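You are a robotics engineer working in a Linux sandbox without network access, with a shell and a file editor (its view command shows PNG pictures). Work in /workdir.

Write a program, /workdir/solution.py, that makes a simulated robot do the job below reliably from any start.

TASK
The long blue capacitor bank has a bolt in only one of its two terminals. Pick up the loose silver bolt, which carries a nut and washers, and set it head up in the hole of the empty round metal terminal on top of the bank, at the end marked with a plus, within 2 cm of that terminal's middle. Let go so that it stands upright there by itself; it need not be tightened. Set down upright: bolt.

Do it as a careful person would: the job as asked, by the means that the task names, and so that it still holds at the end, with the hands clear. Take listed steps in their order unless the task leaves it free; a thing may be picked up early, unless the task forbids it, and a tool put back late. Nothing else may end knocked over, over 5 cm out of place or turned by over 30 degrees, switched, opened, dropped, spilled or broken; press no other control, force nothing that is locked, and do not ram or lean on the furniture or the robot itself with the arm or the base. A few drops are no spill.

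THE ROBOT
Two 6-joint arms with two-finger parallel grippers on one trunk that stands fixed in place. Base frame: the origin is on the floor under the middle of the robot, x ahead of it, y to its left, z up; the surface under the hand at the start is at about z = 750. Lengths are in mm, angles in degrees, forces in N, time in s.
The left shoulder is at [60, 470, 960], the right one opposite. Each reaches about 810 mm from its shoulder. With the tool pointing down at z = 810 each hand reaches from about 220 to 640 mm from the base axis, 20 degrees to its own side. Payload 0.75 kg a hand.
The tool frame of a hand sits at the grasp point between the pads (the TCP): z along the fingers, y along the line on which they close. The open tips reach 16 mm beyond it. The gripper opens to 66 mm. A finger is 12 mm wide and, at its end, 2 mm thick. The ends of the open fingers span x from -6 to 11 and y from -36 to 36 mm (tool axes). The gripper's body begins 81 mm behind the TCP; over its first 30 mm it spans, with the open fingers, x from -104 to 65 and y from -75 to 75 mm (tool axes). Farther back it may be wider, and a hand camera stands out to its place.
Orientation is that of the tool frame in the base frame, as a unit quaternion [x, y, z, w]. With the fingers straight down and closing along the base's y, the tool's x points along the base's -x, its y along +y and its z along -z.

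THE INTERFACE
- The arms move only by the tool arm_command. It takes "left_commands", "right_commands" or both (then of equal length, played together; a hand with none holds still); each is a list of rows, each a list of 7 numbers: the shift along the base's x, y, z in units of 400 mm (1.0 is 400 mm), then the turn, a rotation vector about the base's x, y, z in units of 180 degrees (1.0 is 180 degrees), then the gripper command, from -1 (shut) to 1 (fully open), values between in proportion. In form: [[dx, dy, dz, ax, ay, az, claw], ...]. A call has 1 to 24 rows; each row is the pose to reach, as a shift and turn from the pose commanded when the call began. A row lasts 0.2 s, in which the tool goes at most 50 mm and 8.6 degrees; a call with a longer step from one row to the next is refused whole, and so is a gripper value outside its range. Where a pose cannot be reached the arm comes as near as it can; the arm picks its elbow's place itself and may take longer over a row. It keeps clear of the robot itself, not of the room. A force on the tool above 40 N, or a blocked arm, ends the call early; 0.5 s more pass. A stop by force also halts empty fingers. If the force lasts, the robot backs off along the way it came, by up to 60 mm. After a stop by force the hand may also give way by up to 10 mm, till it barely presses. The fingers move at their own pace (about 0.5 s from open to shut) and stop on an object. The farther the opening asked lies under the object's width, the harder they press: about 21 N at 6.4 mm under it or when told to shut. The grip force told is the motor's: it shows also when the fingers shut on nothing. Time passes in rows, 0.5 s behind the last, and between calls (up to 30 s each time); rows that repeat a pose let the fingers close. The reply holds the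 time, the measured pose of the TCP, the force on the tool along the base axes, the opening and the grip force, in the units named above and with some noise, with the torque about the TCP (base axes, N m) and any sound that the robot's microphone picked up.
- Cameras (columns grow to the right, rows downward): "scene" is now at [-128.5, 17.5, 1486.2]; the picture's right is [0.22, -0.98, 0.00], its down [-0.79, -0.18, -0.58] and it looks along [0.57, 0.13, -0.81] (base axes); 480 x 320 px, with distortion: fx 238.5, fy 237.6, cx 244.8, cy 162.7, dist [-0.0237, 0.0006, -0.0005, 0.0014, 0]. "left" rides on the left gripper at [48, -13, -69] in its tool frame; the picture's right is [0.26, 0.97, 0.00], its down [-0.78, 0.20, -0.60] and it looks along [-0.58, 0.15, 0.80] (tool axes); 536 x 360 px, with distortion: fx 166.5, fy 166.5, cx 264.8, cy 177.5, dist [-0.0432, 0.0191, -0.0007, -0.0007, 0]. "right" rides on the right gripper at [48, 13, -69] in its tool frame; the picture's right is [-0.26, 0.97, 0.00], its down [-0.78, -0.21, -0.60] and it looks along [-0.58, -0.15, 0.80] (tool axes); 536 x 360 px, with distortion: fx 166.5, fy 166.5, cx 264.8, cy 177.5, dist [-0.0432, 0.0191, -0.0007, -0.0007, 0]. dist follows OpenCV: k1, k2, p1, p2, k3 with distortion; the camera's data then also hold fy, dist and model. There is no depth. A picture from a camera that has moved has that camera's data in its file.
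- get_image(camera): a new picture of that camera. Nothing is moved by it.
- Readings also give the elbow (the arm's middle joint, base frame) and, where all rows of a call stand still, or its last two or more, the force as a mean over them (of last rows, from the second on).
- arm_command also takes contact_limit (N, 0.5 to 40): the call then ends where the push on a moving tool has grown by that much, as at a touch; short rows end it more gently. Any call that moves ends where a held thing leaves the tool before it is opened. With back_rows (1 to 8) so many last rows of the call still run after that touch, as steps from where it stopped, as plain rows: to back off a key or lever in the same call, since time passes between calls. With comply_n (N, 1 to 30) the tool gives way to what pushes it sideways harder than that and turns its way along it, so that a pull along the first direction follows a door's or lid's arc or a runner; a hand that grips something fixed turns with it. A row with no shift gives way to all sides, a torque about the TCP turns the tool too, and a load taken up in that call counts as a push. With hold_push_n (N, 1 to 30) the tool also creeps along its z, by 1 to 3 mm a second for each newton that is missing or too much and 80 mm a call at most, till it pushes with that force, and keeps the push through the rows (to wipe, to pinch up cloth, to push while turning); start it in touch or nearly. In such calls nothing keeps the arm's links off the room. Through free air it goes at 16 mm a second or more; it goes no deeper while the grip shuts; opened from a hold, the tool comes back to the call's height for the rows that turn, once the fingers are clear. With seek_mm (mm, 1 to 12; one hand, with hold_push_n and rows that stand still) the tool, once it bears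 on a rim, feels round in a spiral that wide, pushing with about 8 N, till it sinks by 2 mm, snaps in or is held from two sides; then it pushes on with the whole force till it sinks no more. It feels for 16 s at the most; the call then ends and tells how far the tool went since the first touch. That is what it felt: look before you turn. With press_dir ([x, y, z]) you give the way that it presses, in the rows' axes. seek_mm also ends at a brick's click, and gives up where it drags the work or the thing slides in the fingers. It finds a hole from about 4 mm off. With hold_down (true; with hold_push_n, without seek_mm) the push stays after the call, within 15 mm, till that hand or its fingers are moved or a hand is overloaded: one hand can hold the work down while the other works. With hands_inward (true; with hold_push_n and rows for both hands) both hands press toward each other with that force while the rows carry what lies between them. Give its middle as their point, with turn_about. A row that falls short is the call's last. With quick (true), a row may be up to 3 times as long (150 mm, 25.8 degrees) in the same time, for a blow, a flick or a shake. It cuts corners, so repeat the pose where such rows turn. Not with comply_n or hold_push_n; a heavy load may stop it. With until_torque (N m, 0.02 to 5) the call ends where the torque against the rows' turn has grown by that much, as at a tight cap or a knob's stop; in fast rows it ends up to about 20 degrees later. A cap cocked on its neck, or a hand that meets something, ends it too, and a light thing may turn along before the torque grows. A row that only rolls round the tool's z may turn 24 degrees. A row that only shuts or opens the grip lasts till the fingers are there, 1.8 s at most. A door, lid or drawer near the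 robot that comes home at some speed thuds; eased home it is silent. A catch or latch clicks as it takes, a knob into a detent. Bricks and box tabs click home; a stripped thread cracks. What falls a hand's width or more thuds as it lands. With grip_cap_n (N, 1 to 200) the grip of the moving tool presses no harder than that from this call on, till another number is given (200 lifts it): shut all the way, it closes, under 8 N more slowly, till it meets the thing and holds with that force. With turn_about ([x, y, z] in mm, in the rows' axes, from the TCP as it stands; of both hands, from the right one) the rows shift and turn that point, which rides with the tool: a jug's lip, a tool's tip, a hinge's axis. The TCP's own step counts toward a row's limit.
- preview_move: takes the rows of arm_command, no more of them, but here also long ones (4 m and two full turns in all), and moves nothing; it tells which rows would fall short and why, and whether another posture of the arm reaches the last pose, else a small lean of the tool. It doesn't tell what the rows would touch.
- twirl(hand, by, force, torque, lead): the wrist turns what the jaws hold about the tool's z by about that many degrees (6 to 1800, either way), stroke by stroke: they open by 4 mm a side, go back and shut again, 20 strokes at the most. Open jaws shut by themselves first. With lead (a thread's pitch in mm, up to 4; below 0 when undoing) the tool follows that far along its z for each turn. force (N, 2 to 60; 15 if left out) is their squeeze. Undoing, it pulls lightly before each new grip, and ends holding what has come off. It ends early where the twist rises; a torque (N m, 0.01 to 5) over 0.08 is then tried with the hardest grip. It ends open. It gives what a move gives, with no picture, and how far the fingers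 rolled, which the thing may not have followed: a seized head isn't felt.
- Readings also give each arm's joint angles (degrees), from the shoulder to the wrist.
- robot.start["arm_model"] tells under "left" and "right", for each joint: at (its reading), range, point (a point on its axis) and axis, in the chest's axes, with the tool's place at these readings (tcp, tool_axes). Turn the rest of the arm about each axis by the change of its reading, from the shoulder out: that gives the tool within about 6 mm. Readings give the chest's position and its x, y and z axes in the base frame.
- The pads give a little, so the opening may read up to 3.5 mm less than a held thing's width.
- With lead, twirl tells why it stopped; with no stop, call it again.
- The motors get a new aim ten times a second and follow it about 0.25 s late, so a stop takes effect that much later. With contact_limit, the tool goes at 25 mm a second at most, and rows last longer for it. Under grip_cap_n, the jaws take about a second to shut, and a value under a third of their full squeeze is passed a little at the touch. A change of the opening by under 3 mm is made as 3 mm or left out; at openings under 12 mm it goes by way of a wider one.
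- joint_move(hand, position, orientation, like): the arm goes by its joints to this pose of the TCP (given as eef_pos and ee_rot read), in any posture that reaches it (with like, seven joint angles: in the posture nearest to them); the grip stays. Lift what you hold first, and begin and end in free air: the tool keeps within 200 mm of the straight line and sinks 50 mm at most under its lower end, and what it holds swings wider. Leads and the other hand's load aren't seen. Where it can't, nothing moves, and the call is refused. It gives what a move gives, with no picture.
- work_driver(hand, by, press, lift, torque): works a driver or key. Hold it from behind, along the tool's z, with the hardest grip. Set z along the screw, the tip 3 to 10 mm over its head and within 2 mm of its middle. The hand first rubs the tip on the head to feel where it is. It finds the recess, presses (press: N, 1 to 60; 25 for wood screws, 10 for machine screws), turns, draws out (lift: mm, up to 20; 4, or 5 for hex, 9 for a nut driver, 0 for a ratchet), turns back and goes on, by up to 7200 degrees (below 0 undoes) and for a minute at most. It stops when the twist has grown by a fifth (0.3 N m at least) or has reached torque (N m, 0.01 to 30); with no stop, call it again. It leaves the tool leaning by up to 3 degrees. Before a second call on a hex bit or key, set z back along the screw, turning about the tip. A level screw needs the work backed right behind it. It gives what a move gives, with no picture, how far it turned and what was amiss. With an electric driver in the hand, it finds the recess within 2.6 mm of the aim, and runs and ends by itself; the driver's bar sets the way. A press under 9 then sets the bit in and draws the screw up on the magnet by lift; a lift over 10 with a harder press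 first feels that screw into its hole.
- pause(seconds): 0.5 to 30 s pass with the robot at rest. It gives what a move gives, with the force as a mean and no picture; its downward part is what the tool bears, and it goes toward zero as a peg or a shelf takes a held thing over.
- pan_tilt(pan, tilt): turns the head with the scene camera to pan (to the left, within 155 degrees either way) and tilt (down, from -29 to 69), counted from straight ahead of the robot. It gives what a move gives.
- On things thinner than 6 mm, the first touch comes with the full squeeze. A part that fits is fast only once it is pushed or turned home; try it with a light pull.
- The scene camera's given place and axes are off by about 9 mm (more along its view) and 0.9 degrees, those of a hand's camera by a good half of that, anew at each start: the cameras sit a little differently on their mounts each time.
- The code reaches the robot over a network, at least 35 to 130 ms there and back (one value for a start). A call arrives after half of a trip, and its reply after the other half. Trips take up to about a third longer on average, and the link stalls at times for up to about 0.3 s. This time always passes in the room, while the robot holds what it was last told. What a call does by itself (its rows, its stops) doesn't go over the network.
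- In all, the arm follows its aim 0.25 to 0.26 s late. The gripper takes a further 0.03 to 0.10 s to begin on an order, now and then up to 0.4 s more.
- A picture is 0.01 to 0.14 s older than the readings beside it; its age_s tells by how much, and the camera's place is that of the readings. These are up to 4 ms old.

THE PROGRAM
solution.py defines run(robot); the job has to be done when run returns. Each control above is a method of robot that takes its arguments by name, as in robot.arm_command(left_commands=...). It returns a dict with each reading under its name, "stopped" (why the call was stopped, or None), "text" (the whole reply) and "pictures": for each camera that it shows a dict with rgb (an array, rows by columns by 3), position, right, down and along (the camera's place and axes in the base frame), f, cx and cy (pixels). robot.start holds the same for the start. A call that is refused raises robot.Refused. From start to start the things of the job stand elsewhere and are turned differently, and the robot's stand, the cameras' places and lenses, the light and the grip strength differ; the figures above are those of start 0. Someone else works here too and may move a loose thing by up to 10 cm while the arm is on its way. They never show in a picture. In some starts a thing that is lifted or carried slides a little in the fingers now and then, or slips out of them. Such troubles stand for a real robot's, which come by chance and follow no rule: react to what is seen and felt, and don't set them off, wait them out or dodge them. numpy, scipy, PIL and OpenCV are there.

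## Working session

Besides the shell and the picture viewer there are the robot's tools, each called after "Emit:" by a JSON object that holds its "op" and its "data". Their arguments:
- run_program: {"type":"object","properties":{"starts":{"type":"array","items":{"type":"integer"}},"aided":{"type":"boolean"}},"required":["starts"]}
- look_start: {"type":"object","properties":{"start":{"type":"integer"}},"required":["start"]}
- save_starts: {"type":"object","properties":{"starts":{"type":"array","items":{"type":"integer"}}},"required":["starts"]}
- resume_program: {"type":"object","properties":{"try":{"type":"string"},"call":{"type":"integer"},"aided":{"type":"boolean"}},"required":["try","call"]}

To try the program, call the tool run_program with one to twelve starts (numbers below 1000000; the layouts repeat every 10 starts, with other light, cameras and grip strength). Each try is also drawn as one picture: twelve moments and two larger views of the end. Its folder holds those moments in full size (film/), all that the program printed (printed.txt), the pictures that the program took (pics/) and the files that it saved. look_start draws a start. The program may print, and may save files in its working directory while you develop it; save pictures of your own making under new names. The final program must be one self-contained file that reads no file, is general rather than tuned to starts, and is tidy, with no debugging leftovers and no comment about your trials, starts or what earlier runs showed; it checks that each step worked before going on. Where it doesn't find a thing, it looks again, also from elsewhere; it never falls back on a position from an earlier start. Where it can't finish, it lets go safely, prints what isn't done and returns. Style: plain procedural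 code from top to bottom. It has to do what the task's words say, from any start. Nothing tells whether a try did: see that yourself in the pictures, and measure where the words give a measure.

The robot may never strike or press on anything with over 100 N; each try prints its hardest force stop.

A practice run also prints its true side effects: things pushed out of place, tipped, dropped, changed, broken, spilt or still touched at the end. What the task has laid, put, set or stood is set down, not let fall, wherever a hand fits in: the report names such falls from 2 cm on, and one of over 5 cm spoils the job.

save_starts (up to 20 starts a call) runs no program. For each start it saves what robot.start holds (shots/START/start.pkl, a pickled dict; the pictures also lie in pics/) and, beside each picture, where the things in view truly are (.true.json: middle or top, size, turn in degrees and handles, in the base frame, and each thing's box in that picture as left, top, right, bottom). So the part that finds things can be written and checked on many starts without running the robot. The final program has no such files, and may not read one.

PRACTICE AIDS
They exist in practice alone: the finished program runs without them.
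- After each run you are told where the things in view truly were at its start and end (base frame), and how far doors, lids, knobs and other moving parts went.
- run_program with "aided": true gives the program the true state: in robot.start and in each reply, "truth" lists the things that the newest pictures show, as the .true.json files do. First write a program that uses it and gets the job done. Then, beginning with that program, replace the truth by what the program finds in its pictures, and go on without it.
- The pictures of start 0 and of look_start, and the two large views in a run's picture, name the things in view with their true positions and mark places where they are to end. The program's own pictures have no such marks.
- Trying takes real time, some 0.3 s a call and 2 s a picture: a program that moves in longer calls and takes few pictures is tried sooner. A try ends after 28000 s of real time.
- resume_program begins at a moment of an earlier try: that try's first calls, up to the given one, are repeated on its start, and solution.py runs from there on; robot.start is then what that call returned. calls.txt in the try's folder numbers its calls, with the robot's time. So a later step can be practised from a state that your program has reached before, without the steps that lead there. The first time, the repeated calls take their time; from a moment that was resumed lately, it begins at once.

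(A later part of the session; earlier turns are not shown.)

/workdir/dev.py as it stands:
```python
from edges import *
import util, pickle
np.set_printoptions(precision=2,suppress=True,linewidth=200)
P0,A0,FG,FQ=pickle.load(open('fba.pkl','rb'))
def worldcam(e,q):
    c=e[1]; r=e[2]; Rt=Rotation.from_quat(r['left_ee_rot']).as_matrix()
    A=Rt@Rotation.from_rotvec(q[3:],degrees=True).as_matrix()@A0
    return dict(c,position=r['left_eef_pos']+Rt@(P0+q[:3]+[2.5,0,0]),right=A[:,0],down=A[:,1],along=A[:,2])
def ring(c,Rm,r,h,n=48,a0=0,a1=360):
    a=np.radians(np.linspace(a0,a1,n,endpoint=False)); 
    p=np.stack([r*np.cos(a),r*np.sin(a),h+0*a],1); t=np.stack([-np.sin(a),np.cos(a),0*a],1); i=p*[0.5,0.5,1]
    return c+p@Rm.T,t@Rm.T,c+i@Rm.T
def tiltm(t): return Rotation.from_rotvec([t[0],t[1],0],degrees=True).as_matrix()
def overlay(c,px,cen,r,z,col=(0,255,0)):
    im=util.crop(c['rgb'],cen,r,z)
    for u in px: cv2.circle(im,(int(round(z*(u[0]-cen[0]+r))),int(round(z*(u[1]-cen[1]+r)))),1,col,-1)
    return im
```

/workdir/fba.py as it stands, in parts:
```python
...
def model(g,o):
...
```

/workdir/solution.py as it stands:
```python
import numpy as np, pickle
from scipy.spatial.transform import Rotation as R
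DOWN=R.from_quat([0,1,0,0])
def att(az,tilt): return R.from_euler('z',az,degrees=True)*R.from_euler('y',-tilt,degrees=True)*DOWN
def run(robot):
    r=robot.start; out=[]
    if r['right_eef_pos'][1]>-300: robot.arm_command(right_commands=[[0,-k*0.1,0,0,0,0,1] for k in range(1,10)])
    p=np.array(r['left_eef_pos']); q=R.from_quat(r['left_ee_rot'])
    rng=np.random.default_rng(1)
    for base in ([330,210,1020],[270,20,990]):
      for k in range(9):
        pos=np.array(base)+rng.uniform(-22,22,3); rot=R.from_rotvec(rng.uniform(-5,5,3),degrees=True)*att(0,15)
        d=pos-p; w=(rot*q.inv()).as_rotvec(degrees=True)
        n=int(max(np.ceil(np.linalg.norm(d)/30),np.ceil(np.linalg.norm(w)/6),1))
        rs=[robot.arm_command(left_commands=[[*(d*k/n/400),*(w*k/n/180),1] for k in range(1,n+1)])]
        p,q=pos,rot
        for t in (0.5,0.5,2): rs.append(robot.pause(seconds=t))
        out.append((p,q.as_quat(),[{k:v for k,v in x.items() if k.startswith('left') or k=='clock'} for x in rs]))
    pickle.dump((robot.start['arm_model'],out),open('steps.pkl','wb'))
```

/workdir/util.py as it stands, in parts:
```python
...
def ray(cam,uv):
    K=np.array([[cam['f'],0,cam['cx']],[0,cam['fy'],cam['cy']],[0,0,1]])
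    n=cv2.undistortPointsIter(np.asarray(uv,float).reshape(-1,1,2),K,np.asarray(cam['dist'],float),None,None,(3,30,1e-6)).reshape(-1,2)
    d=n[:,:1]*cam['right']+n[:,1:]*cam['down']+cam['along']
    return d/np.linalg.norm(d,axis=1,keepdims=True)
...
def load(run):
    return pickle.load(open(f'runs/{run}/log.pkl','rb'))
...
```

```bash
cd /workdir; cat > z.py <<'E'
from dev import *
def jac(model,ang):
    pts=np.array(model['point']+[model['tcp']],float); ax=np.array(model['axis'],float)
    for i in range(7):
        Rm=Rotation.from_rotvec(ax[i]*(ang[i]-model['at'][i]),degrees=True)
        pts[i+1:]=Rm.apply(pts[i+1:]-pts[i])+pts[i]; ax[i+1:]=Rm.apply(ax[i+1:]) if i<6 else ax[i+1:]
    k=[0,1,3,4,5,6]
    return np.vstack([np.radians(np.cross(ax[k],pts[-1]-pts[k])).T,ax[k].T])
for s in (3,15):
    M,out=pickle.load(open(f'runs/006_start{s}/steps.pkl','rb')); prev=None; E=[];Dq=[];C=[]
    for p,q,rs in out:
        es=[]
        for r in rs:
            J=jac(M['left'],r['left_joint angles'])
            es.append(np.linalg.solve(J,np.r_[p-r['left_eef_pos'],(Rotation.from_quat(q)*Rotation.from_quat(r['left_ee_rot']).inv()).as_rotvec(degrees=True)]))
        j=np.delete(rs[-1]['left_joint angles'],2)
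        if prev is not None: E.append(es); Dq.append(j-prev); C.append([np.linalg.norm(np.array(a['left_eef_pos'])-b['left_eef_pos']) for a,b in zip(rs,rs[1:])])
        prev=j
    E=np.array(E);Dq=np.array(Dq); print('creep',np.mean(C,0),np.max(C,0))
    for i in range(6):
        for sg in (1,-1):
            m=Dq[:,i]*sg>0.5; print(s,'J',i+1,sg,'n',m.sum(),'mean by time',E[m][:,:,i].mean(0),'sd',E[m][:,-1,i].std().round(2))
print(J)
E
python3 z.py
```

```text
creep [1.01 0.31 0.62] [1.63 0.54 1.49]
3 J 1 1 n 9 mean by time [-0.15 -0.24 -0.24 -0.25] sd 0.11
3 J 1 -1 n 6 mean by time [-0.61 -0.54 -0.53 -0.53] sd 0.15
3 J 2 1 n 6 mean by time [0.72 0.54 0.53 0.49] sd 0.23
3 J 2 -1 n 7 mean by time [-1.53 -1.43 -1.39 -1.33] sd 0.42
3 J 3 1 n 9 mean by time [ 0.29  0.08  0.02 -0.05] sd 0.15
3 J 3 -1 n 7 mean by time [-1.11 -0.83 -0.78 -0.66] sd 0.18
3 J 4 1 n 8 mean by time [0.93 0.85 0.84 0.83] sd 0.16
3 J 4 -1 n 7 mean by time [0.32 0.44 0.43 0.44] sd 0.16
3 J 5 1 n 6 mean by time [ 0.18  0.    0.02 -0.04] sd 0.18
3 J 5 -1 n 10 mean by time [-0.45 -0.3  -0.29 -0.26] sd 0.14
3 J 6 1 n 8 mean by time [-0.   -0.1  -0.11 -0.1 ] sd 0.16
3 J 6 -1 n 6 mean by time [-0.48 -0.4  -0.39 -0.38] sd 0.28
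creep [0.86 0.31 0.55] [1.63 0.6  1.35]
15 J 1 1 n 9 mean by time [-0.04 -0.11 -0.11 -0.13] sd 0.14
15 J 1 -1 n 6 mean by time [-0.34 -0.22 -0.22 -0.21] sd 0.18
15 J 2 1 n 5 mean by time [0.94 0.76 0.73 0.66] sd 0.29
15 J 2 -1 n 6 mean by time [-1.25 -1.18 -1.14 -1.07] sd 0.44
15 J 3 1 n 9 mean by time [ 0.11 -0.05 -0.08 -0.17] sd 0.25
15 J 3 -1 n 7 mean by time [-1.14 -0.85 -0.78 -0.64] sd 0.3
15 J 4 1 n 8 mean by time [0.53 0.4  0.39 0.38] sd 0.2
15 J 4 -1 n 7 mean by time [-0.1   0.01  0.    0.02] sd 0.22
15 J 5 1 n 6 mean by time [0.43 0.31 0.29 0.2 ] sd 0.26
15 J 5 -1 n 9 mean by time [-0.16 -0.03 -0.03 -0.02] sd 0.26
15 J 6 1 n 8 mean by time [0.13 0.05 0.05 0.06] sd 0.2
15 J 6 -1 n 7 mean by time [-0.36 -0.28 -0.26 -0.26] sd 0.26
[[-7.73  0.16 -1.44 -3.13 -1.14  0.  ]
 [-3.9  -0.39  3.65 -1.15  3.28  0.  ]
 [-0.   -8.62 -5.52 -0.78 -0.29  0.  ]
 [ 0.    0.93  0.93 -0.37  0.91 -0.24]
 [ 0.    0.37  0.37  0.92  0.34  0.  ]
 [-1.    0.    0.    0.1   0.23  0.97]]
```

```bash
cd /workdir; cat > z.py <<'E'
from dev import *
for run in ('005_start1','004_start3','004_start6'):
    L=util.load(run); P=[];A=[]
    for e in L:
        if e[0]=='scene': continue
        c=e[1];r=e[2]; Rt=Rotation.from_quat(r['left_ee_rot']).as_matrix()
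        P.append(Rt.T@(c['position']-r['left_eef_pos'])); A.append(Rotation.from_matrix(Rt.T@np.stack([c['right'],c['down'],c['along']],1)@A0.T).as_rotvec(degrees=True))
    print(run,np.mean(P,0),np.std(P,0),np.mean(A,0),np.std(A,0))
# USB plug in the start pictures
obs={0:(277,59),1:(285,79),3:(308,77),6:(327,80),7:(351,67),10:(230,40)}
Am=np.zeros((3,3));b=np.zeros(3)
off={0:(0,0),1:(50,0),3:(50,50),6:(0,0),7:(0,0),10:(0,0)}
for i,uv in obs.items():
    c=pickle.load(open(f'shots/{i}/start.pkl','rb'))['pictures']['left']; d=util.ray(c,[uv])[0]; M=np.eye(3)-np.outer(d,d); Am+=M; b+=M@(c['position']-np.r_[off[i],0])
print('usb',np.linalg.solve(Am,b))
E
python3 z.py
```

```text
005_start1 [ 47.8  -12.13 -69.42] [0.16 0.18 0.16] [-0.05 -0.01  0.02] [0.04 0.04 0.04]
004_start3 [ 47.54 -12.22 -69.07] [0.22 0.56 0.34] [ 0.01 -0.07  0.11] [0.04 0.04 0.09]
004_start6 [ 47.53 -12.96 -68.88] [0.25 0.25 0.19] [-0.04 -0.06  0.03] [0.06 0.06 0.04]
usb [ 294.14  371.98 1004.91]
```

```bash
cd /workdir; cat > core.py <<'E'
"""Sets the loose flange bolt head up in the empty terminal of the blue capacitor bank."""
import cv2
import numpy as np
from scipy.ndimage import maximum_filter
from scipy.optimize import least_squares
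from scipy.spatial.transform import Rotation

UP = np.array([0.0, 0.0, 1.0])
TABLE_Z = 750.0
BANK_LENGTH, BANK_WIDTH, BANK_HEIGHT = 374.0, 62.0, 135.0
TERMINAL_Z, TERMINAL_RADIUS, TERMINAL_SPAN = TABLE_Z + 143.0, 10.9, 330.0
HOLE_RADIUS, HOLE_DEPTH = 4.1, 8.0
WASHER_RADIUS, WASHER_HEIGHT = 13.87, 9.5
FLANGE_RADIUS, FLANGE_HEIGHT = 9.0, 46.8
HEX_RADIUS, BOLT_LENGTH, SHANK_RADIUS = 6.34, 52.0, 3.8
PAD = np.array([2.0, 0.0, 8.0])
GRASP_LEAN = 15.0


# ---------------------------------------------------------------- pictures

def project(cam, points):
    rel = np.asarray(points, float) - cam["position"]
    depth = np.maximum(rel @ cam["along"], 1.0)
    x, y = rel @ cam["right"] / depth, rel @ cam["down"] / depth
    k1, k2, p1, p2, k3 = cam["dist"]
    r2 = np.minimum(x * x + y * y, 4.0)
    radial = 1 + r2 * (k1 + r2 * (k2 + r2 * k3))
    u = x * radial + 2 * p1 * x * y + p2 * (r2 + 2 * x * x)
    v = y * radial + p1 * (r2 + 2 * y * y) + 2 * p2 * x * y
    return np.stack([cam["f"] * u + cam["cx"], cam["fy"] * v + cam["cy"]], -1)


def placed(picture, position, turn):
    """The picture with its camera put at another place."""
    right, down, along = turn.as_matrix().T
    return dict(picture, position=position, right=right, down=down, along=along)


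def sample(image, pixels):
    flat = pixels.reshape(-1, 2).astype(np.float32)
    grid = np.pad(flat, ((0, -len(flat) % 1024), (0, 0))).reshape(-1, 1024, 2)
    values = cv2.remap(image, grid, None, cv2.INTER_LINEAR, borderMode=cv2.BORDER_CONSTANT)
    return values.reshape(grid.size // 2, -1)[:len(flat)].reshape(pixels.shape[:-1] + image.shape[2:])


def gradient(channel, blur):
    smooth = cv2.GaussianBlur(channel.astype(np.float32), (0, 0), blur)
    return np.dstack([cv2.Scharr(smooth, cv2.CV_32F, 1, 0), cv2.Scharr(smooth, cv2.CV_32F, 0, 1)]) / 32


def lattice(*ranges):
    return np.stack(np.meshgrid(*ranges, indexing="ij"), -1).astype(float)


def tilted(angles):
    return Rotation.from_rotvec([angles[0], angles[1], 0.0], degrees=True)


# An outline is an array with one row for each of its points: the point, its tangent, a point on
# its inner side, and 1 where that side is the brighter one, -1 where darker, 0 where either.

def arc(radius, height, count, sign, first=0.0, last=360.0):
    angle = np.radians(first + (np.arange(count) + 0.5) / count * (last - first))
    out = np.stack([np.cos(angle), np.sin(angle), 0 * angle], 1)
    return np.c_[radius * out + height * UP, np.cross(UP, out), radius * out / 2 + height * UP, np.full(count, sign)]


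def line(first, last, inner, count, sign):
    first, last = np.array(first, float), np.array(last, float)
    rest = np.r_[(last - first) / np.linalg.norm(last - first), inner, sign]
    return np.c_[np.linspace(first, last, count), np.tile(rest, (count, 1))]


def moved(outline, matrix, shift):
    return np.c_[outline[:, 0:3] @ matrix.T + shift, outline[:, 3:6] @ matrix.T,
                 outline[:, 6:9] @ matrix.T + shift, outline[:, 9]]


def outline_pixels(cam, outline, shifts=0.0):
    """The outline's pixels, and their normals towards the inner side."""
    points = outline[:, 0:3] + shifts
    pixels = project(cam, points)
    run = project(cam, points + 0.1 * outline[:, 3:6]) - pixels
    normals = np.stack([-run[..., 1], run[..., 0]], -1) / (np.linalg.norm(run, axis=-1, keepdims=True) + 1e-9)
    inward = project(cam, outline[:, 6:9] + shifts) - pixels
    return pixels, normals * np.sign((inward * normals).sum(-1, keepdims=True))


def match_scores(cam, channel, outline, shifts, blur):
    """How well the outline lies on edges (at most 1) at each of the shifts."""
    grad = gradient(channel, blur)
    grad /= np.linalg.norm(grad, axis=2, keepdims=True) + 5 / blur
    flat = shifts.reshape(-1, 1, 3)
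    scores = []
    for chunk in np.array_split(flat, 1 + len(flat) // 4000):
        pixels, normals = outline_pixels(cam, outline, chunk)
        across = (sample(grad, pixels) * normals).sum(-1)
        scores.append(np.where(outline[:, 9] == 0, np.abs(across), across * outline[:, 9]).mean(-1))
    return np.concatenate(scores).reshape(shifts.shape[:-1])


def nearest_edges(cam, grad, outline, reach):
    """The strongest edge across each point of the outline, its normal and a weight for it."""
    pixels, normals = outline_pixels(cam, outline)
    steps = np.arange(-reach, reach + 0.01, 0.25)
    found = sample(grad, pixels[:, None] + steps[:, None] * normals[:, None])
    across = (found * normals[:, None]).sum(-1)
    strength = np.where(outline[:, 9:] == 0, np.abs(across), np.maximum(across * outline[:, 9:], 0))
    strength *= across ** 2 / ((found ** 2).sum(-1) + 1e-6)
    best, peak = strength.argmax(1), strength.max(1)
    crest = np.maximum(strength - 0.7 * peak[:, None], 0) * (np.abs(steps - steps[best][:, None]) < 1.6)
    offsets = (crest * steps).sum(1) / (crest.sum(1) + 1e-9)
    weights = peak / (peak + 8) * (best > 0) * (best < len(steps) - 1)
    return pixels + offsets[:, None] * normals, normals, weights


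def fit_outline(shots, shape, guess, spread):
    """Fits shape(values, shot), a camera and an outline, to the edges in the shots' channels.

    Gives the values, and for each point of the outlines whether an edge bears it out."""
    grads = [gradient(shot["channel"], 0.7) for shot in shots]
    values = guess = np.array(guess, float)

    def misses(trial, edges):
        parts = []
        for shot, (pixels, normals, _) in zip(shots, edges):
            cam, outline = shape(trial, shot)
            parts.append(((project(cam, outline[:, :3]) - pixels) * normals).sum(1))
        return np.concatenate(parts)

    for reach in (3.5, 2.5, 2.0, 2.0):
        edges = []
        for shot, grad in zip(shots, grads):
            cam, outline = shape(values, shot)
            edges.append(nearest_edges(cam, grad, outline, reach))
        weights = np.concatenate([found[2] for found in edges])
        values = least_squares(lambda trial: np.r_[weights * misses(trial, edges), 0.3 * (trial - guess) / spread],
                               values, loss="cauchy", f_scale=0.15 * reach, max_nfev=20, ftol=1e-4).x
    return values, (np.abs(misses(values, edges)) < 0.7) & (weights > 0.25)


# ---------------------------------------------------------------- moving

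def attitude(heading, lean):
    """Tool pointing down, its fingers swung by lean degrees towards the heading."""
    return Rotation.from_euler("yz", [180 - lean, heading], degrees=True)


def tool_pose(arm):
    reading, hand = arm["reading"], arm["hand"]
    return np.array(reading[hand + "_eef_pos"]), arm["skew"] * Rotation.from_quat(reading[hand + "_ee_rot"])


def tool_point(arm, point):
    position, turn = tool_pose(arm)
    return position + turn.apply(point)


def command(arm, shift, spin=(0, 0, 0), rest=2, pace=35.0, **options):
    """Shifts and turns the tool from its commanded pose, then lets it come to rest."""
    count = int(max(np.linalg.norm(shift) / pace, np.linalg.norm(spin) / 7)) + 1
    whole = np.r_[np.array(shift) / 400, np.array(spin) / 180]
    shares = [min(k / count, 1.0) for k in range(count + rest + 1)]
    for first in range(0, count + rest, 24):
        rows = [[*((share - shares[first]) * whole), arm["opening"] / 33 - 1] for share in shares[first + 1:first + 25]]
        arm["reading"] = arm["robot"].arm_command(**{arm["hand"] + "_commands": rows}, **options)
        if arm["reading"]["stopped"]:
            return False
    return True


def move(arm, place, turn, point=PAD, **options):
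    """Takes a point of the tool to the place, with the tool turned as given."""
    position, now = tool_pose(arm)
    spin = arm["skew"].inv().apply((turn * now.inv()).as_rotvec(degrees=True))
    return command(arm, place - turn.apply(point) - position, spin, **options)


def settle(arm, place, turn, point=PAD, sideways=1.0, height=2.0, tries=8):
    """Moves, and repeats what the joints' friction held back."""
    for _ in range(tries):
        if not move(arm, place, turn, point):
            return False
        miss = place - tool_point(arm, point)
        if np.hypot(*miss[:2]) < sideways and abs(miss[2]) < height:
            return True
    return False


def set_opening(arm, opening):
    arm["opening"] = opening
    command(arm, np.zeros(3), rest=3)
    return arm["reading"][arm["hand"] + "_opening"]


def look(arm):
    picture = arm["robot"].get_image(camera=arm["hand"])["pictures"][arm["hand"]]
    position, turn = tool_pose(arm)
    view = placed(picture, position + turn.apply(arm["camera_at"]), turn * arm["camera_turn"])
    return dict(view, channel=picture["rgb"].mean(2), opening=arm["reading"][arm["hand"] + "_opening"])


def take_arm(robot, hand):
    arm = {"robot": robot, "hand": hand, "reading": robot.start, "opening": 66.0, "skew": Rotation.identity()}
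    picture = robot.start["pictures"][hand]
    position, turn = tool_pose(arm)
    arm["camera_at"] = turn.inv().apply(picture["position"] - position)
    arm["camera_turn"] = turn.inv() * Rotation.from_matrix(np.c_[picture["right"], picture["down"], picture["along"]])
    return arm


# ---------------------------------------------------------------- the hand camera's mount

def finger_outline(opening):
    inner = [2.5, 3.0, 0.0]
    finger = np.vstack([line([-3.1, 0.16, 14], [-16.1, 3.83, -22], inner, 18, -1),
                        line([7.77, 2.81, 14], [11.73, 11.75, -6], inner, 14, -1),
                        line([-0.4, -0.05, 16], [5.4, -0.05, 16], inner, 5, -1)])
    return np.vstack([moved(finger, np.diag([1.0, side, 1.0]), [0, side * opening / 2, 0]) for side in (-1, 1)])


def fit_mount(shots, at, turn):
    def shape(values, shot):
        cam = placed(shot, at + values[:3], Rotation.from_rotvec(values[3:], degrees=True) * turn)
        return cam, finger_outline(shot["opening"])

    shifts = lattice(*[np.arange(-18, 19, 1.5)] * 3)
    scores = sum(match_scores(placed(shot, at, turn), shot["channel"], finger_outline(shot["opening"]), -shifts, 2.0)
                 for shot in shots)
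    guess = np.r_[shifts.reshape(-1, 3)[scores.argmax()], 0, 0, 0]
    values, borne = fit_outline(shots, shape, guess, [5, 5, 5, 0.5, 0.5, 0.5])
    return at + values[:3], Rotation.from_rotvec(values[3:], degrees=True) * turn, borne.mean()


def calibrate_camera(arm):
    """Finds where the camera truly sits, from the fingers' outline against the room."""
    for heading, lean in ((-20, 55), (0, 45), (-35, 35)):
        move(arm, np.array([430.0, 120.0, 1090.0]), attitude(heading, lean))
        shots = []
        for opening in (40.0, 66.0):
            set_opening(arm, opening)
            shots.append(look(arm))
        at, turn, support = fit_mount(shots, arm["camera_at"], arm["camera_turn"])
        note("mount", at, support)
        if support > 0.75:
            arm["camera_at"], arm["camera_turn"] = at, turn
            return True
    return False


# ---------------------------------------------------------------- the bolt

def hexagon(yaw):
    side = line([HEX_RADIUS, -2, BOLT_LENGTH], [HEX_RADIUS, 2, BOLT_LENGTH], BOLT_LENGTH * UP, 4, 1)
    turns = Rotation.from_euler("z", yaw + np.arange(0, 360, 60)[:, None], degrees=True).as_matrix()
    return np.vstack([moved(side, matrix, 0.0) for matrix in turns])


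BOLT_BODY = np.vstack([arc(WASHER_RADIUS, WASHER_HEIGHT, 20, 1, 32, 147),
                       arc(WASHER_RADIUS, WASHER_HEIGHT, 20, 1, -147, -32),
                       arc(FLANGE_RADIUS, FLANGE_HEIGHT, 14, 0, -95, 95),
                       line([0, SHANK_RADIUS, 20], [0, SHANK_RADIUS, 30], 25 * UP, 5, -1),
                       line([0, -SHANK_RADIUS, 20], [0, -SHANK_RADIUS, 30], 25 * UP, 5, -1)])


def facing(view, place, axis):
    """Axes with z along the given axis and x towards the camera."""
    side = np.cross(axis, view["position"] - place)
    side /= np.linalg.norm(side)
    return np.c_[np.cross(side, axis), side, axis]


def fit_bolt(view, tip, axis):
    base = facing(view, tip, axis)

    def pose(values):
        direction = base @ tilted(values[3:5]).apply(UP)
        return values[:3], direction

    def shape(values, shot):
        foot, direction = pose(values)
        return shot, moved(np.vstack([BOLT_BODY, hexagon(values[5])]), facing(shot, foot, direction), foot)

    yaws = np.arange(0, 60, 10.0)
    scores = [match_scores(view, view["channel"], moved(hexagon(yaw), base, 0.0), tip[None], 0.8) for yaw in yaws]
    values, borne = fit_outline([view], shape, np.r_[tip, 0, 0, yaws[np.argmax(scores)]], [10, 10, 10, 8, 8, 30])
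    tip, axis = pose(values)
    return {"tip": tip, "axis": axis, "washer": borne[:40].mean(), "head": borne[-24:].mean(), "support": borne.mean()}


def standing_bolts(view, feet, step, count):
    """The best matches for an upright bolt with its tip on the lattice of feet, best first."""
    washer = match_scores(view, view["channel"], arc(WASHER_RADIUS, WASHER_HEIGHT, 24, 1), feet, 1.3)
    head = match_scores(view, view["channel"], arc(HEX_RADIUS + 0.4, BOLT_LENGTH, 16, 1), feet, 1.3)
    slack = int(np.ceil(6 / step))
    total = washer + maximum_filter(head, (2 * slack + 1, 2 * slack + 1, 1))
    peaks = np.argwhere(total == maximum_filter(total, (2 * slack + 1, 2 * slack + 1, 9)))
    found = []
    for i, j, k in sorted(peaks, key=lambda peak: -total[tuple(peak)])[:count]:
        near = np.s_[max(i - slack, 0):i + slack + 1, max(j - slack, 0):j + slack + 1, k]
        top = feet[near].reshape(-1, 3)[head[near].argmax()] + BOLT_LENGTH * UP
        disc = feet[i, j, k] + WASHER_HEIGHT * UP
        axis = (top - disc) / np.linalg.norm(top - disc)
        found.append(dict(fit_bolt(view, disc - WASHER_HEIGHT * axis, axis), score=total[i, j, k]))
    return sorted(found, key=lambda bolt: -bolt["support"])


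def bolt_near(view, tip, radius, heights=(0.0,)):
    span = np.arange(-radius, radius + 0.1, 1.0)
    bolt = standing_bolts(view, tip + lattice(span, span, heights), 1.0, 2)[0]
    note("bolt", bolt)
    return bolt if bolt["washer"] > 0.5 and bolt["head"] > 0.4 else None


def level_by(arm, axis, place):
    """Corrects the tool's read attitude so that the axis is upright; gives the place anew."""
    fix = Rotation.align_vectors([UP], [axis])[0]
    position = tool_pose(arm)[0]
    arm["skew"] = fix * arm["skew"]
    return position + fix.apply(place - position)


# ---------------------------------------------------------------- the terminal

TERMINAL_FACE = np.vstack([arc(TERMINAL_RADIUS, 0.0, 48, 1), arc(HOLE_RADIUS, 0.0, 12, -1, 90, 270)])


def terminal_near(view, place, radius, heights=(0.0,)):
    view = dict(view, channel=view["rgb"][..., 0])
    span = np.arange(-radius, radius + 0.1, 1.0)
    places = place + lattice(span, span, heights)
    face = moved(TERMINAL_FACE, facing(view, place, UP), 0.0)
    guess = places.reshape(-1, 3)[match_scores(view, view["channel"], face[::2], places, 1.3).argmax()]

    def shape(values, shot):
        return shot, moved(face, tilted(values[3:]).as_matrix(), values[:3])

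    values, borne = fit_outline([view], shape, np.r_[guess, 0, 0], [10, 10, 10, 4, 4])
    terminal = {"middle": values[:3], "axis": tilted(values[3:]).apply(UP), "rim": borne[:48].mean(), "hole": borne[48:].mean()}
    note("terminal", terminal)
    return terminal if terminal["rim"] > 0.6 and terminal["hole"] > 0.4 else None


def note(*things):
    pass


def run(robot):
    truth = {t["name"]: t for t in robot.start["truth"]}
    bank = np.array(truth["supercapacitor bank"]["centre"])
    goal = bank + [-25, 161, 72]
    right = take_arm(robot, "right")
    if tool_pose(right)[0][1] > -350:
        move(right, np.array([330.0, -420.0, 1060.0]), attitude(0, 0))
    arm = take_arm(robot, "left")
    command(arm, max(1130 - tool_pose(arm)[0][2], 0) * UP, rest=0)
    calibrate_camera(arm)

    turn = attitude(0, GRASP_LEAN)
    move(arm, np.array([bank[0] - 110, bank[1], 1000]), turn)
    view = look(arm)
    feet = lattice(np.arange(-150, -30, 1.5), np.arange(-220, 220, 1.5), [0.0]) + [bank[0], bank[1], TABLE_Z]
    found = standing_bolts(view, feet, 1.5, 4)
    note("survey", found)
    tip = found[0]["tip"]
    tip = view["position"] + (tip - view["position"]) * (TABLE_Z - view["position"][2]) / (tip[2] - view["position"][2])
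    set_opening(arm, 44.0)
    for gap, radius, heights in ((110, 25, (-10, 0, 10)), (55, 12, (0,)), (22, 8, (0,)), (0, 6, (0,))):
        settle(arm, tip + (FLANGE_HEIGHT - 1 + gap) * UP, turn, sideways=0.6 + gap / 12, height=1.5 + gap / 6)
        bolt = bolt_near(look(arm), tip, radius, heights)
        tip = level_by(arm, bolt["axis"], bolt["tip"]) if gap > 30 else bolt["tip"]
        note("gap", gap, tip + (FLANGE_HEIGHT - 1) * UP - tool_point(arm, PAD))
    settle(arm, tip + (FLANGE_HEIGHT - 1) * UP, turn, sideways=0.5, height=2.0)
    set_opening(arm, 26.0)
    bolt_near(look(arm), tip, 5)
    note("opening", set_opening(arm, 0.0))
    bolt = bolt_near(look(arm), tip, 5)
    position, now = tool_pose(arm)
    held = now.inv().apply(tip - position)
    move(arm, tip + 40 * UP, turn, held)
    bolt_near(look(arm), tool_point(arm, held), 5)
    move(arm, tip + 225 * UP, turn, held)
    bolt_near(look(arm), tool_point(arm, held), 5)
    settle(arm, goal + 60 * UP, turn, held, 4, 8)
    view = look(arm)
    terminal = terminal_near(view, goal, 30, (-10, 0, 10))
    goal = terminal["middle"]
    aims = []
    for offset in ([0, 32, 30], [0, 30, 10], [0, -30, 10]):
        settle(arm, goal + offset, turn, held, 2, 3)
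        view = look(arm)
        bolt = bolt_near(view, tool_point(arm, held), 5)
        terminal = terminal_near(view, goal, 8)
        position, now = tool_pose(arm)
        held = now.inv().apply(bolt["tip"] - position)
        note("held", held, now.inv().apply(bolt["axis"]))
        aims.append(terminal["middle"])
        goal = terminal["middle"]
        if len(aims) == 1:
            turn = Rotation.align_vectors([terminal["axis"]], [bolt["axis"]])[0] * now
    goal = np.mean(aims[1:], 0)
    for gap in (7, 4, 2):
        settle(arm, goal + gap * UP, turn, held, 0.3 if gap < 7 else 0.6, 1.5)
        note("miss", tool_point(arm, held) - goal)
    look(arm)
    for _ in range(7):
        move(arm, np.r_[goal[:2], tool_point(arm, held)[2] - 2], turn, held)
        note("miss", tool_point(arm, held) - goal, arm["reading"]["left_force"])
        if tool_point(arm, held)[2] < goal[2] - 6.5:
            break
    bolt_near(look(arm), tool_point(arm, held), 5)
    set_opening(arm, 40.0)
    bolt_near(look(arm), tool_point(arm, held), 5)
    command(arm, 90 * UP)
    bolt_near(look(arm), goal - 8 * UP, 8)
E
cat > shim.py <<'E'


# ---- development recorder
import pickle as _pk, traceback as _tb, time as _time
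_LOG, _LINES, _LAST = [], [], {}
def _fmt(x):
    if isinstance(x, dict): return "{" + " ".join(f"{k}={_fmt(v)}" for k, v in x.items()) + "}"
    if isinstance(x, (list, tuple, np.ndarray)): return "[" + " ".join(_fmt(v) for v in x) + "]"
    if isinstance(x, (float, np.floating)): return f"{x:.3f}" if abs(x) < 1 else f"{x:.1f}"
    return str(x)
def note(*things):
    _LINES.append(f"#{_LAST.get('n',0)} v{len(_LOG)-1} " + " ".join(_fmt(t) for t in things))
_look = look
def look(arm):
    v = _look(arm)
    _LOG.append(({k: x for k, x in v.items() if k != "channel"}, tool_pose(arm)[0], tool_pose(arm)[1].as_quat(), _LAST.get("truth"), _LAST.get("n")))
    return v
class _Rec:
    def __init__(s, robot): s._r = robot; s.start = robot.start; s.Refused = robot.Refused
    def __getattr__(s, name):
        f = getattr(s._r, name)
        def call(**kw):
            r = f(**kw); _LAST["n"] = _LAST.get("n", 0) + 1
            if r.get("stopped"): note("STOPPED", r["stopped"])
            for l in r.get("text", "").split("\n"):
                if l and not l.startswith(("left", "right", "clock", "chest", "head", "taken")): note("TEXT", l[:200])
            if "truth" in r and name == "get_image":
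                T = {t["name"]: t for t in r["truth"] if t["name"].startswith("plus")}
                _LAST["truth"] = T
                b = T.get("plus terminal bolt"); w = T.get("plus terminal washer") or T.get("plus terminal nut")
                note("   truth", b and (b["centre"], b["tilt"], b["foot_top_z"]), w and (w["axis"], w["now"]))
            return r
        return call
_run = run
def run(robot):
    try: _run(_Rec(robot))
    except Exception: _LINES.append(_tb.format_exc()); print("CRASH", _tb.format_exc()[-300:])
    finally:
        open("notes.txt", "w").write("\n".join(_LINES) + "\n"); _pk.dump(_LOG, open("log.pkl", "wb"))
E
cat core.py shim.py > solution.py; python3 -c "
import core; print(core.attitude(0,15).as_matrix().round(2), core.attitude(0,0).as_quat())"
```

```text
[[-0.97  0.    0.26]
 [ 0.    1.    0.  ]
 [-0.26  0.   -0.97]] [0.000000e+00 1.000000e+00 0.000000e+00 6.123234e-17]
```

Emit:
{"op": "run_program", "data": {"starts": [1], "aided": true}}

```text
start 1: the program ran to its end; ended at 21 s after 16 calls; force stops 0; side effects: none; picture: runs/007_start1/film.png
truly, at the start (base frame, mm): plus terminal bolt middle [302.0, -20.0, 776.0], turned -111.0 degrees; supercapacitor bank middle [385.0, 49.0, 821.0], turned -82.0 degrees; minus terminal bolt middle [409.0, -117.0, 919.0], turned -82.0 degrees; minus terminal nut middle [409.0, -117.0, 900.0], turned to 90.0 degrees (shut 0.0, open 12470.0); minus terminal washer middle [409.0, -117.0, 894.0], slid to -0.0 (shut 0.0, open 43.0); fan rotor middle [296.0, 428.0, 858.0], turned to -0.0 degrees (shut 0.0, open 360.0); plus terminal washer middle [302.0, -20.0, 758.0], slid to -0.2 (shut 0.0, open 27.0); hand fan middle [296.0, 428.0, 831.0], turned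 51.0 degrees; pliers handle middle [317.0, -197.0, 756.0], turned to 5.0 degrees (shut 0.0, open 34.0); pliers middle [338.0, -199.0, 756.0], turned 81.0 degrees; red tape marker middle [405.0, 369.0, 776.0], turned -91.0 degrees; adapter plus wire middle [419.0, 392.0, 779.0]; red-flagged bare wire end middle [441.0, 422.0, 779.0], turned -90.0 degrees; power adapter middle [536.0, 322.0, 791.0], turned -115.0 degrees; adapter plus wire middle [402.0, 322.0, 759.0]; power strip middle [477.0, 374.0, 766.0], turned -115.0 degrees
truly, at the end (base frame, mm): plus terminal bolt middle [302.0, -20.0, 776.0], turned -111.0 degrees; supercapacitor bank middle [385.0, 49.0, 821.0], turned -82.0 degrees; plus terminal nut middle [302.0, -20.0, 765.0], turned to 90.0 degrees (shut 0.0, open 7862.0); plus spring washer middle [302.0, -20.0, 761.0], slid to 0.3 (shut 0.0, open 28.0); plus terminal washer middle [302.0, -20.0, 758.0], slid to -0.2 (shut 0.0, open 27.0); minus terminal washer middle [409.0, -117.0, 894.0], slid to -0.0 (shut 0.0, open 43.0); minus spring washer middle [409.0, -117.0, 896.0], slid to 0.3 (shut 0.0, open 44.0); minus terminal nut middle [409.0, -117.0, 900.0], turned to 90.0 degrees (shut 0.0, open 12470.0); minus terminal bolt middle [409.0, -117.0, 919.0], turned -82.0 degrees; pliers handle middle [317.0, -197.0, 756.0], turned to 5.0 degrees (shut 0.0, open 34.0); pliers middle [338.0, -199.0, 756.0], turned 81.0 degrees; adapter minus wire middle [480.0, 66.0, 752.0]; black meter lead middle [516.0, 22.0, 762.0]; red meter lead middle [518.0, 43.0, 764.0]; adapter plus wire middle [464.0, 140.0, 754.0]; red clip lead middle [501.0, 140.0, 758.0]
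truly, parts that move: minus terminal nut turns from 0 (shut) to 12470 (open) degrees: 90 at the start, 90 to 90 on the way, 90 at the end; minus terminal washer slides from 0 (shut) to 43 (open) mm: -0 at the start, -0 to -0 on the way, -0 at the end; fan rotor turns from 0 (shut) to 360 (open) degrees: -0 at the start, -0 to -0 on the way, -0 at the end; plus terminal washer slides from 0 (shut) to 27 (open) mm: -0.2 at the start, -0.2 to -0.2 on the way, -0.2 at the end; pliers handle turns from 0 (shut) to 34 (open) degrees: 5 at the start, 5 to 5 on the way, 5 at the end; black alligator clip lever turns from 0 (shut) to 38 (open) degrees: -0 at the start, -0 to -0 on the way, -0 at the end; plus terminal nut turns from 0 (shut) to 7862 (open) degrees: 90 at the start, 90 to 90 on the way, 90 at the end; plus spring washer slides from 0 (shut) to 28 (open) mm: 0.3 at the start, 0.3 to 0.3 on the way, 0.3 at the end
CRASH  try: _run(_Rec(robot))
         ~~~~^^^^^^^^^^^^^
  File "solution.py", line 372, in run
    tip = level_by(arm, bolt["axis"], bolt["tip"]) if gap > 30 else bolt["tip"]
                                                                    ~~~~^^^^^^^
TypeError: 'NoneType' object is not subscriptable
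```

```bash
cd /workdir; cat runs/007_start1/notes.txt | cut -c1-260
```

```text
#5 v-1    truth [[302.0 -20.0 776.0] 0 [750.0 802.0]] None
#7 v0    truth [[302.0 -20.0 776.0] 0 [750.0 802.0]] None
#7 v1 mount [44.9 -9.4 -71.1] 1.0
#9 v1    truth [[302.0 -20.0 776.0] 0 [750.0 802.0]] [[0.000 0.000 1.0] -0.200]
#9 v2 survey [{tip=[301.8 -18.3 744.4] axis=[0.029 0.016 0.999] washer=0.975 head=1.0 support=0.886 score=1.3} {tip=[300.9 2.6 776.2] axis=[-0.178 0.011 0.984] washer=0.450 head=0.333 support=0.318 score=1.0} {tip=[299.1 -147.6 772.1] axis=[0.110 -0.014 0.994]
#12 v2    truth [[302.0 -20.0 776.0] 0 [750.0 802.0]] [[0.000 0.000 1.0] -0.200]
#12 v3 bolt {tip=[300.6 -17.2 747.4] axis=[0.022 0.005 1.000] washer=0.825 head=1.0 support=0.841 score=1.3}
#12 v3 gap 110 [5.2 0.399 -110.5]
#14 v3    truth [[302.0 -20.0 776.0] 0 [750.0 802.0]] [[0.000 0.000 1.0] -0.200]
#14 v4 bolt {tip=[304.6 -16.1 747.8] axis=[0.005 0.002 1.000] washer=0.950 head=1.0 support=0.932 score=1.4}
#14 v4 gap 55 [0.091 2.6 -59.2]
#16 v4    truth [[302.0 -20.0 776.0] 0 [750.0 802.0]] [[0.000 0.000 1.0] -0.200]
#16 v5 bolt {tip=[307.6 -15.5 745.2] axis=[-0.004 -0.000 1.000] washer=0.475 head=0.375 support=0.523 score=0.668}
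Traceback (most recent call last):
  File "solution.py", line 452, in run
    try: _run(_Rec(robot))
         ~~~~^^^^^^^^^^^^^
  File "solution.py", line 372, in run
    tip = level_by(arm, bolt["axis"], bolt["tip"]) if gap > 30 else bolt["tip"]
                                                                    ~~~~^^^^^^^
TypeError: 'NoneType' object is not subscriptable
```

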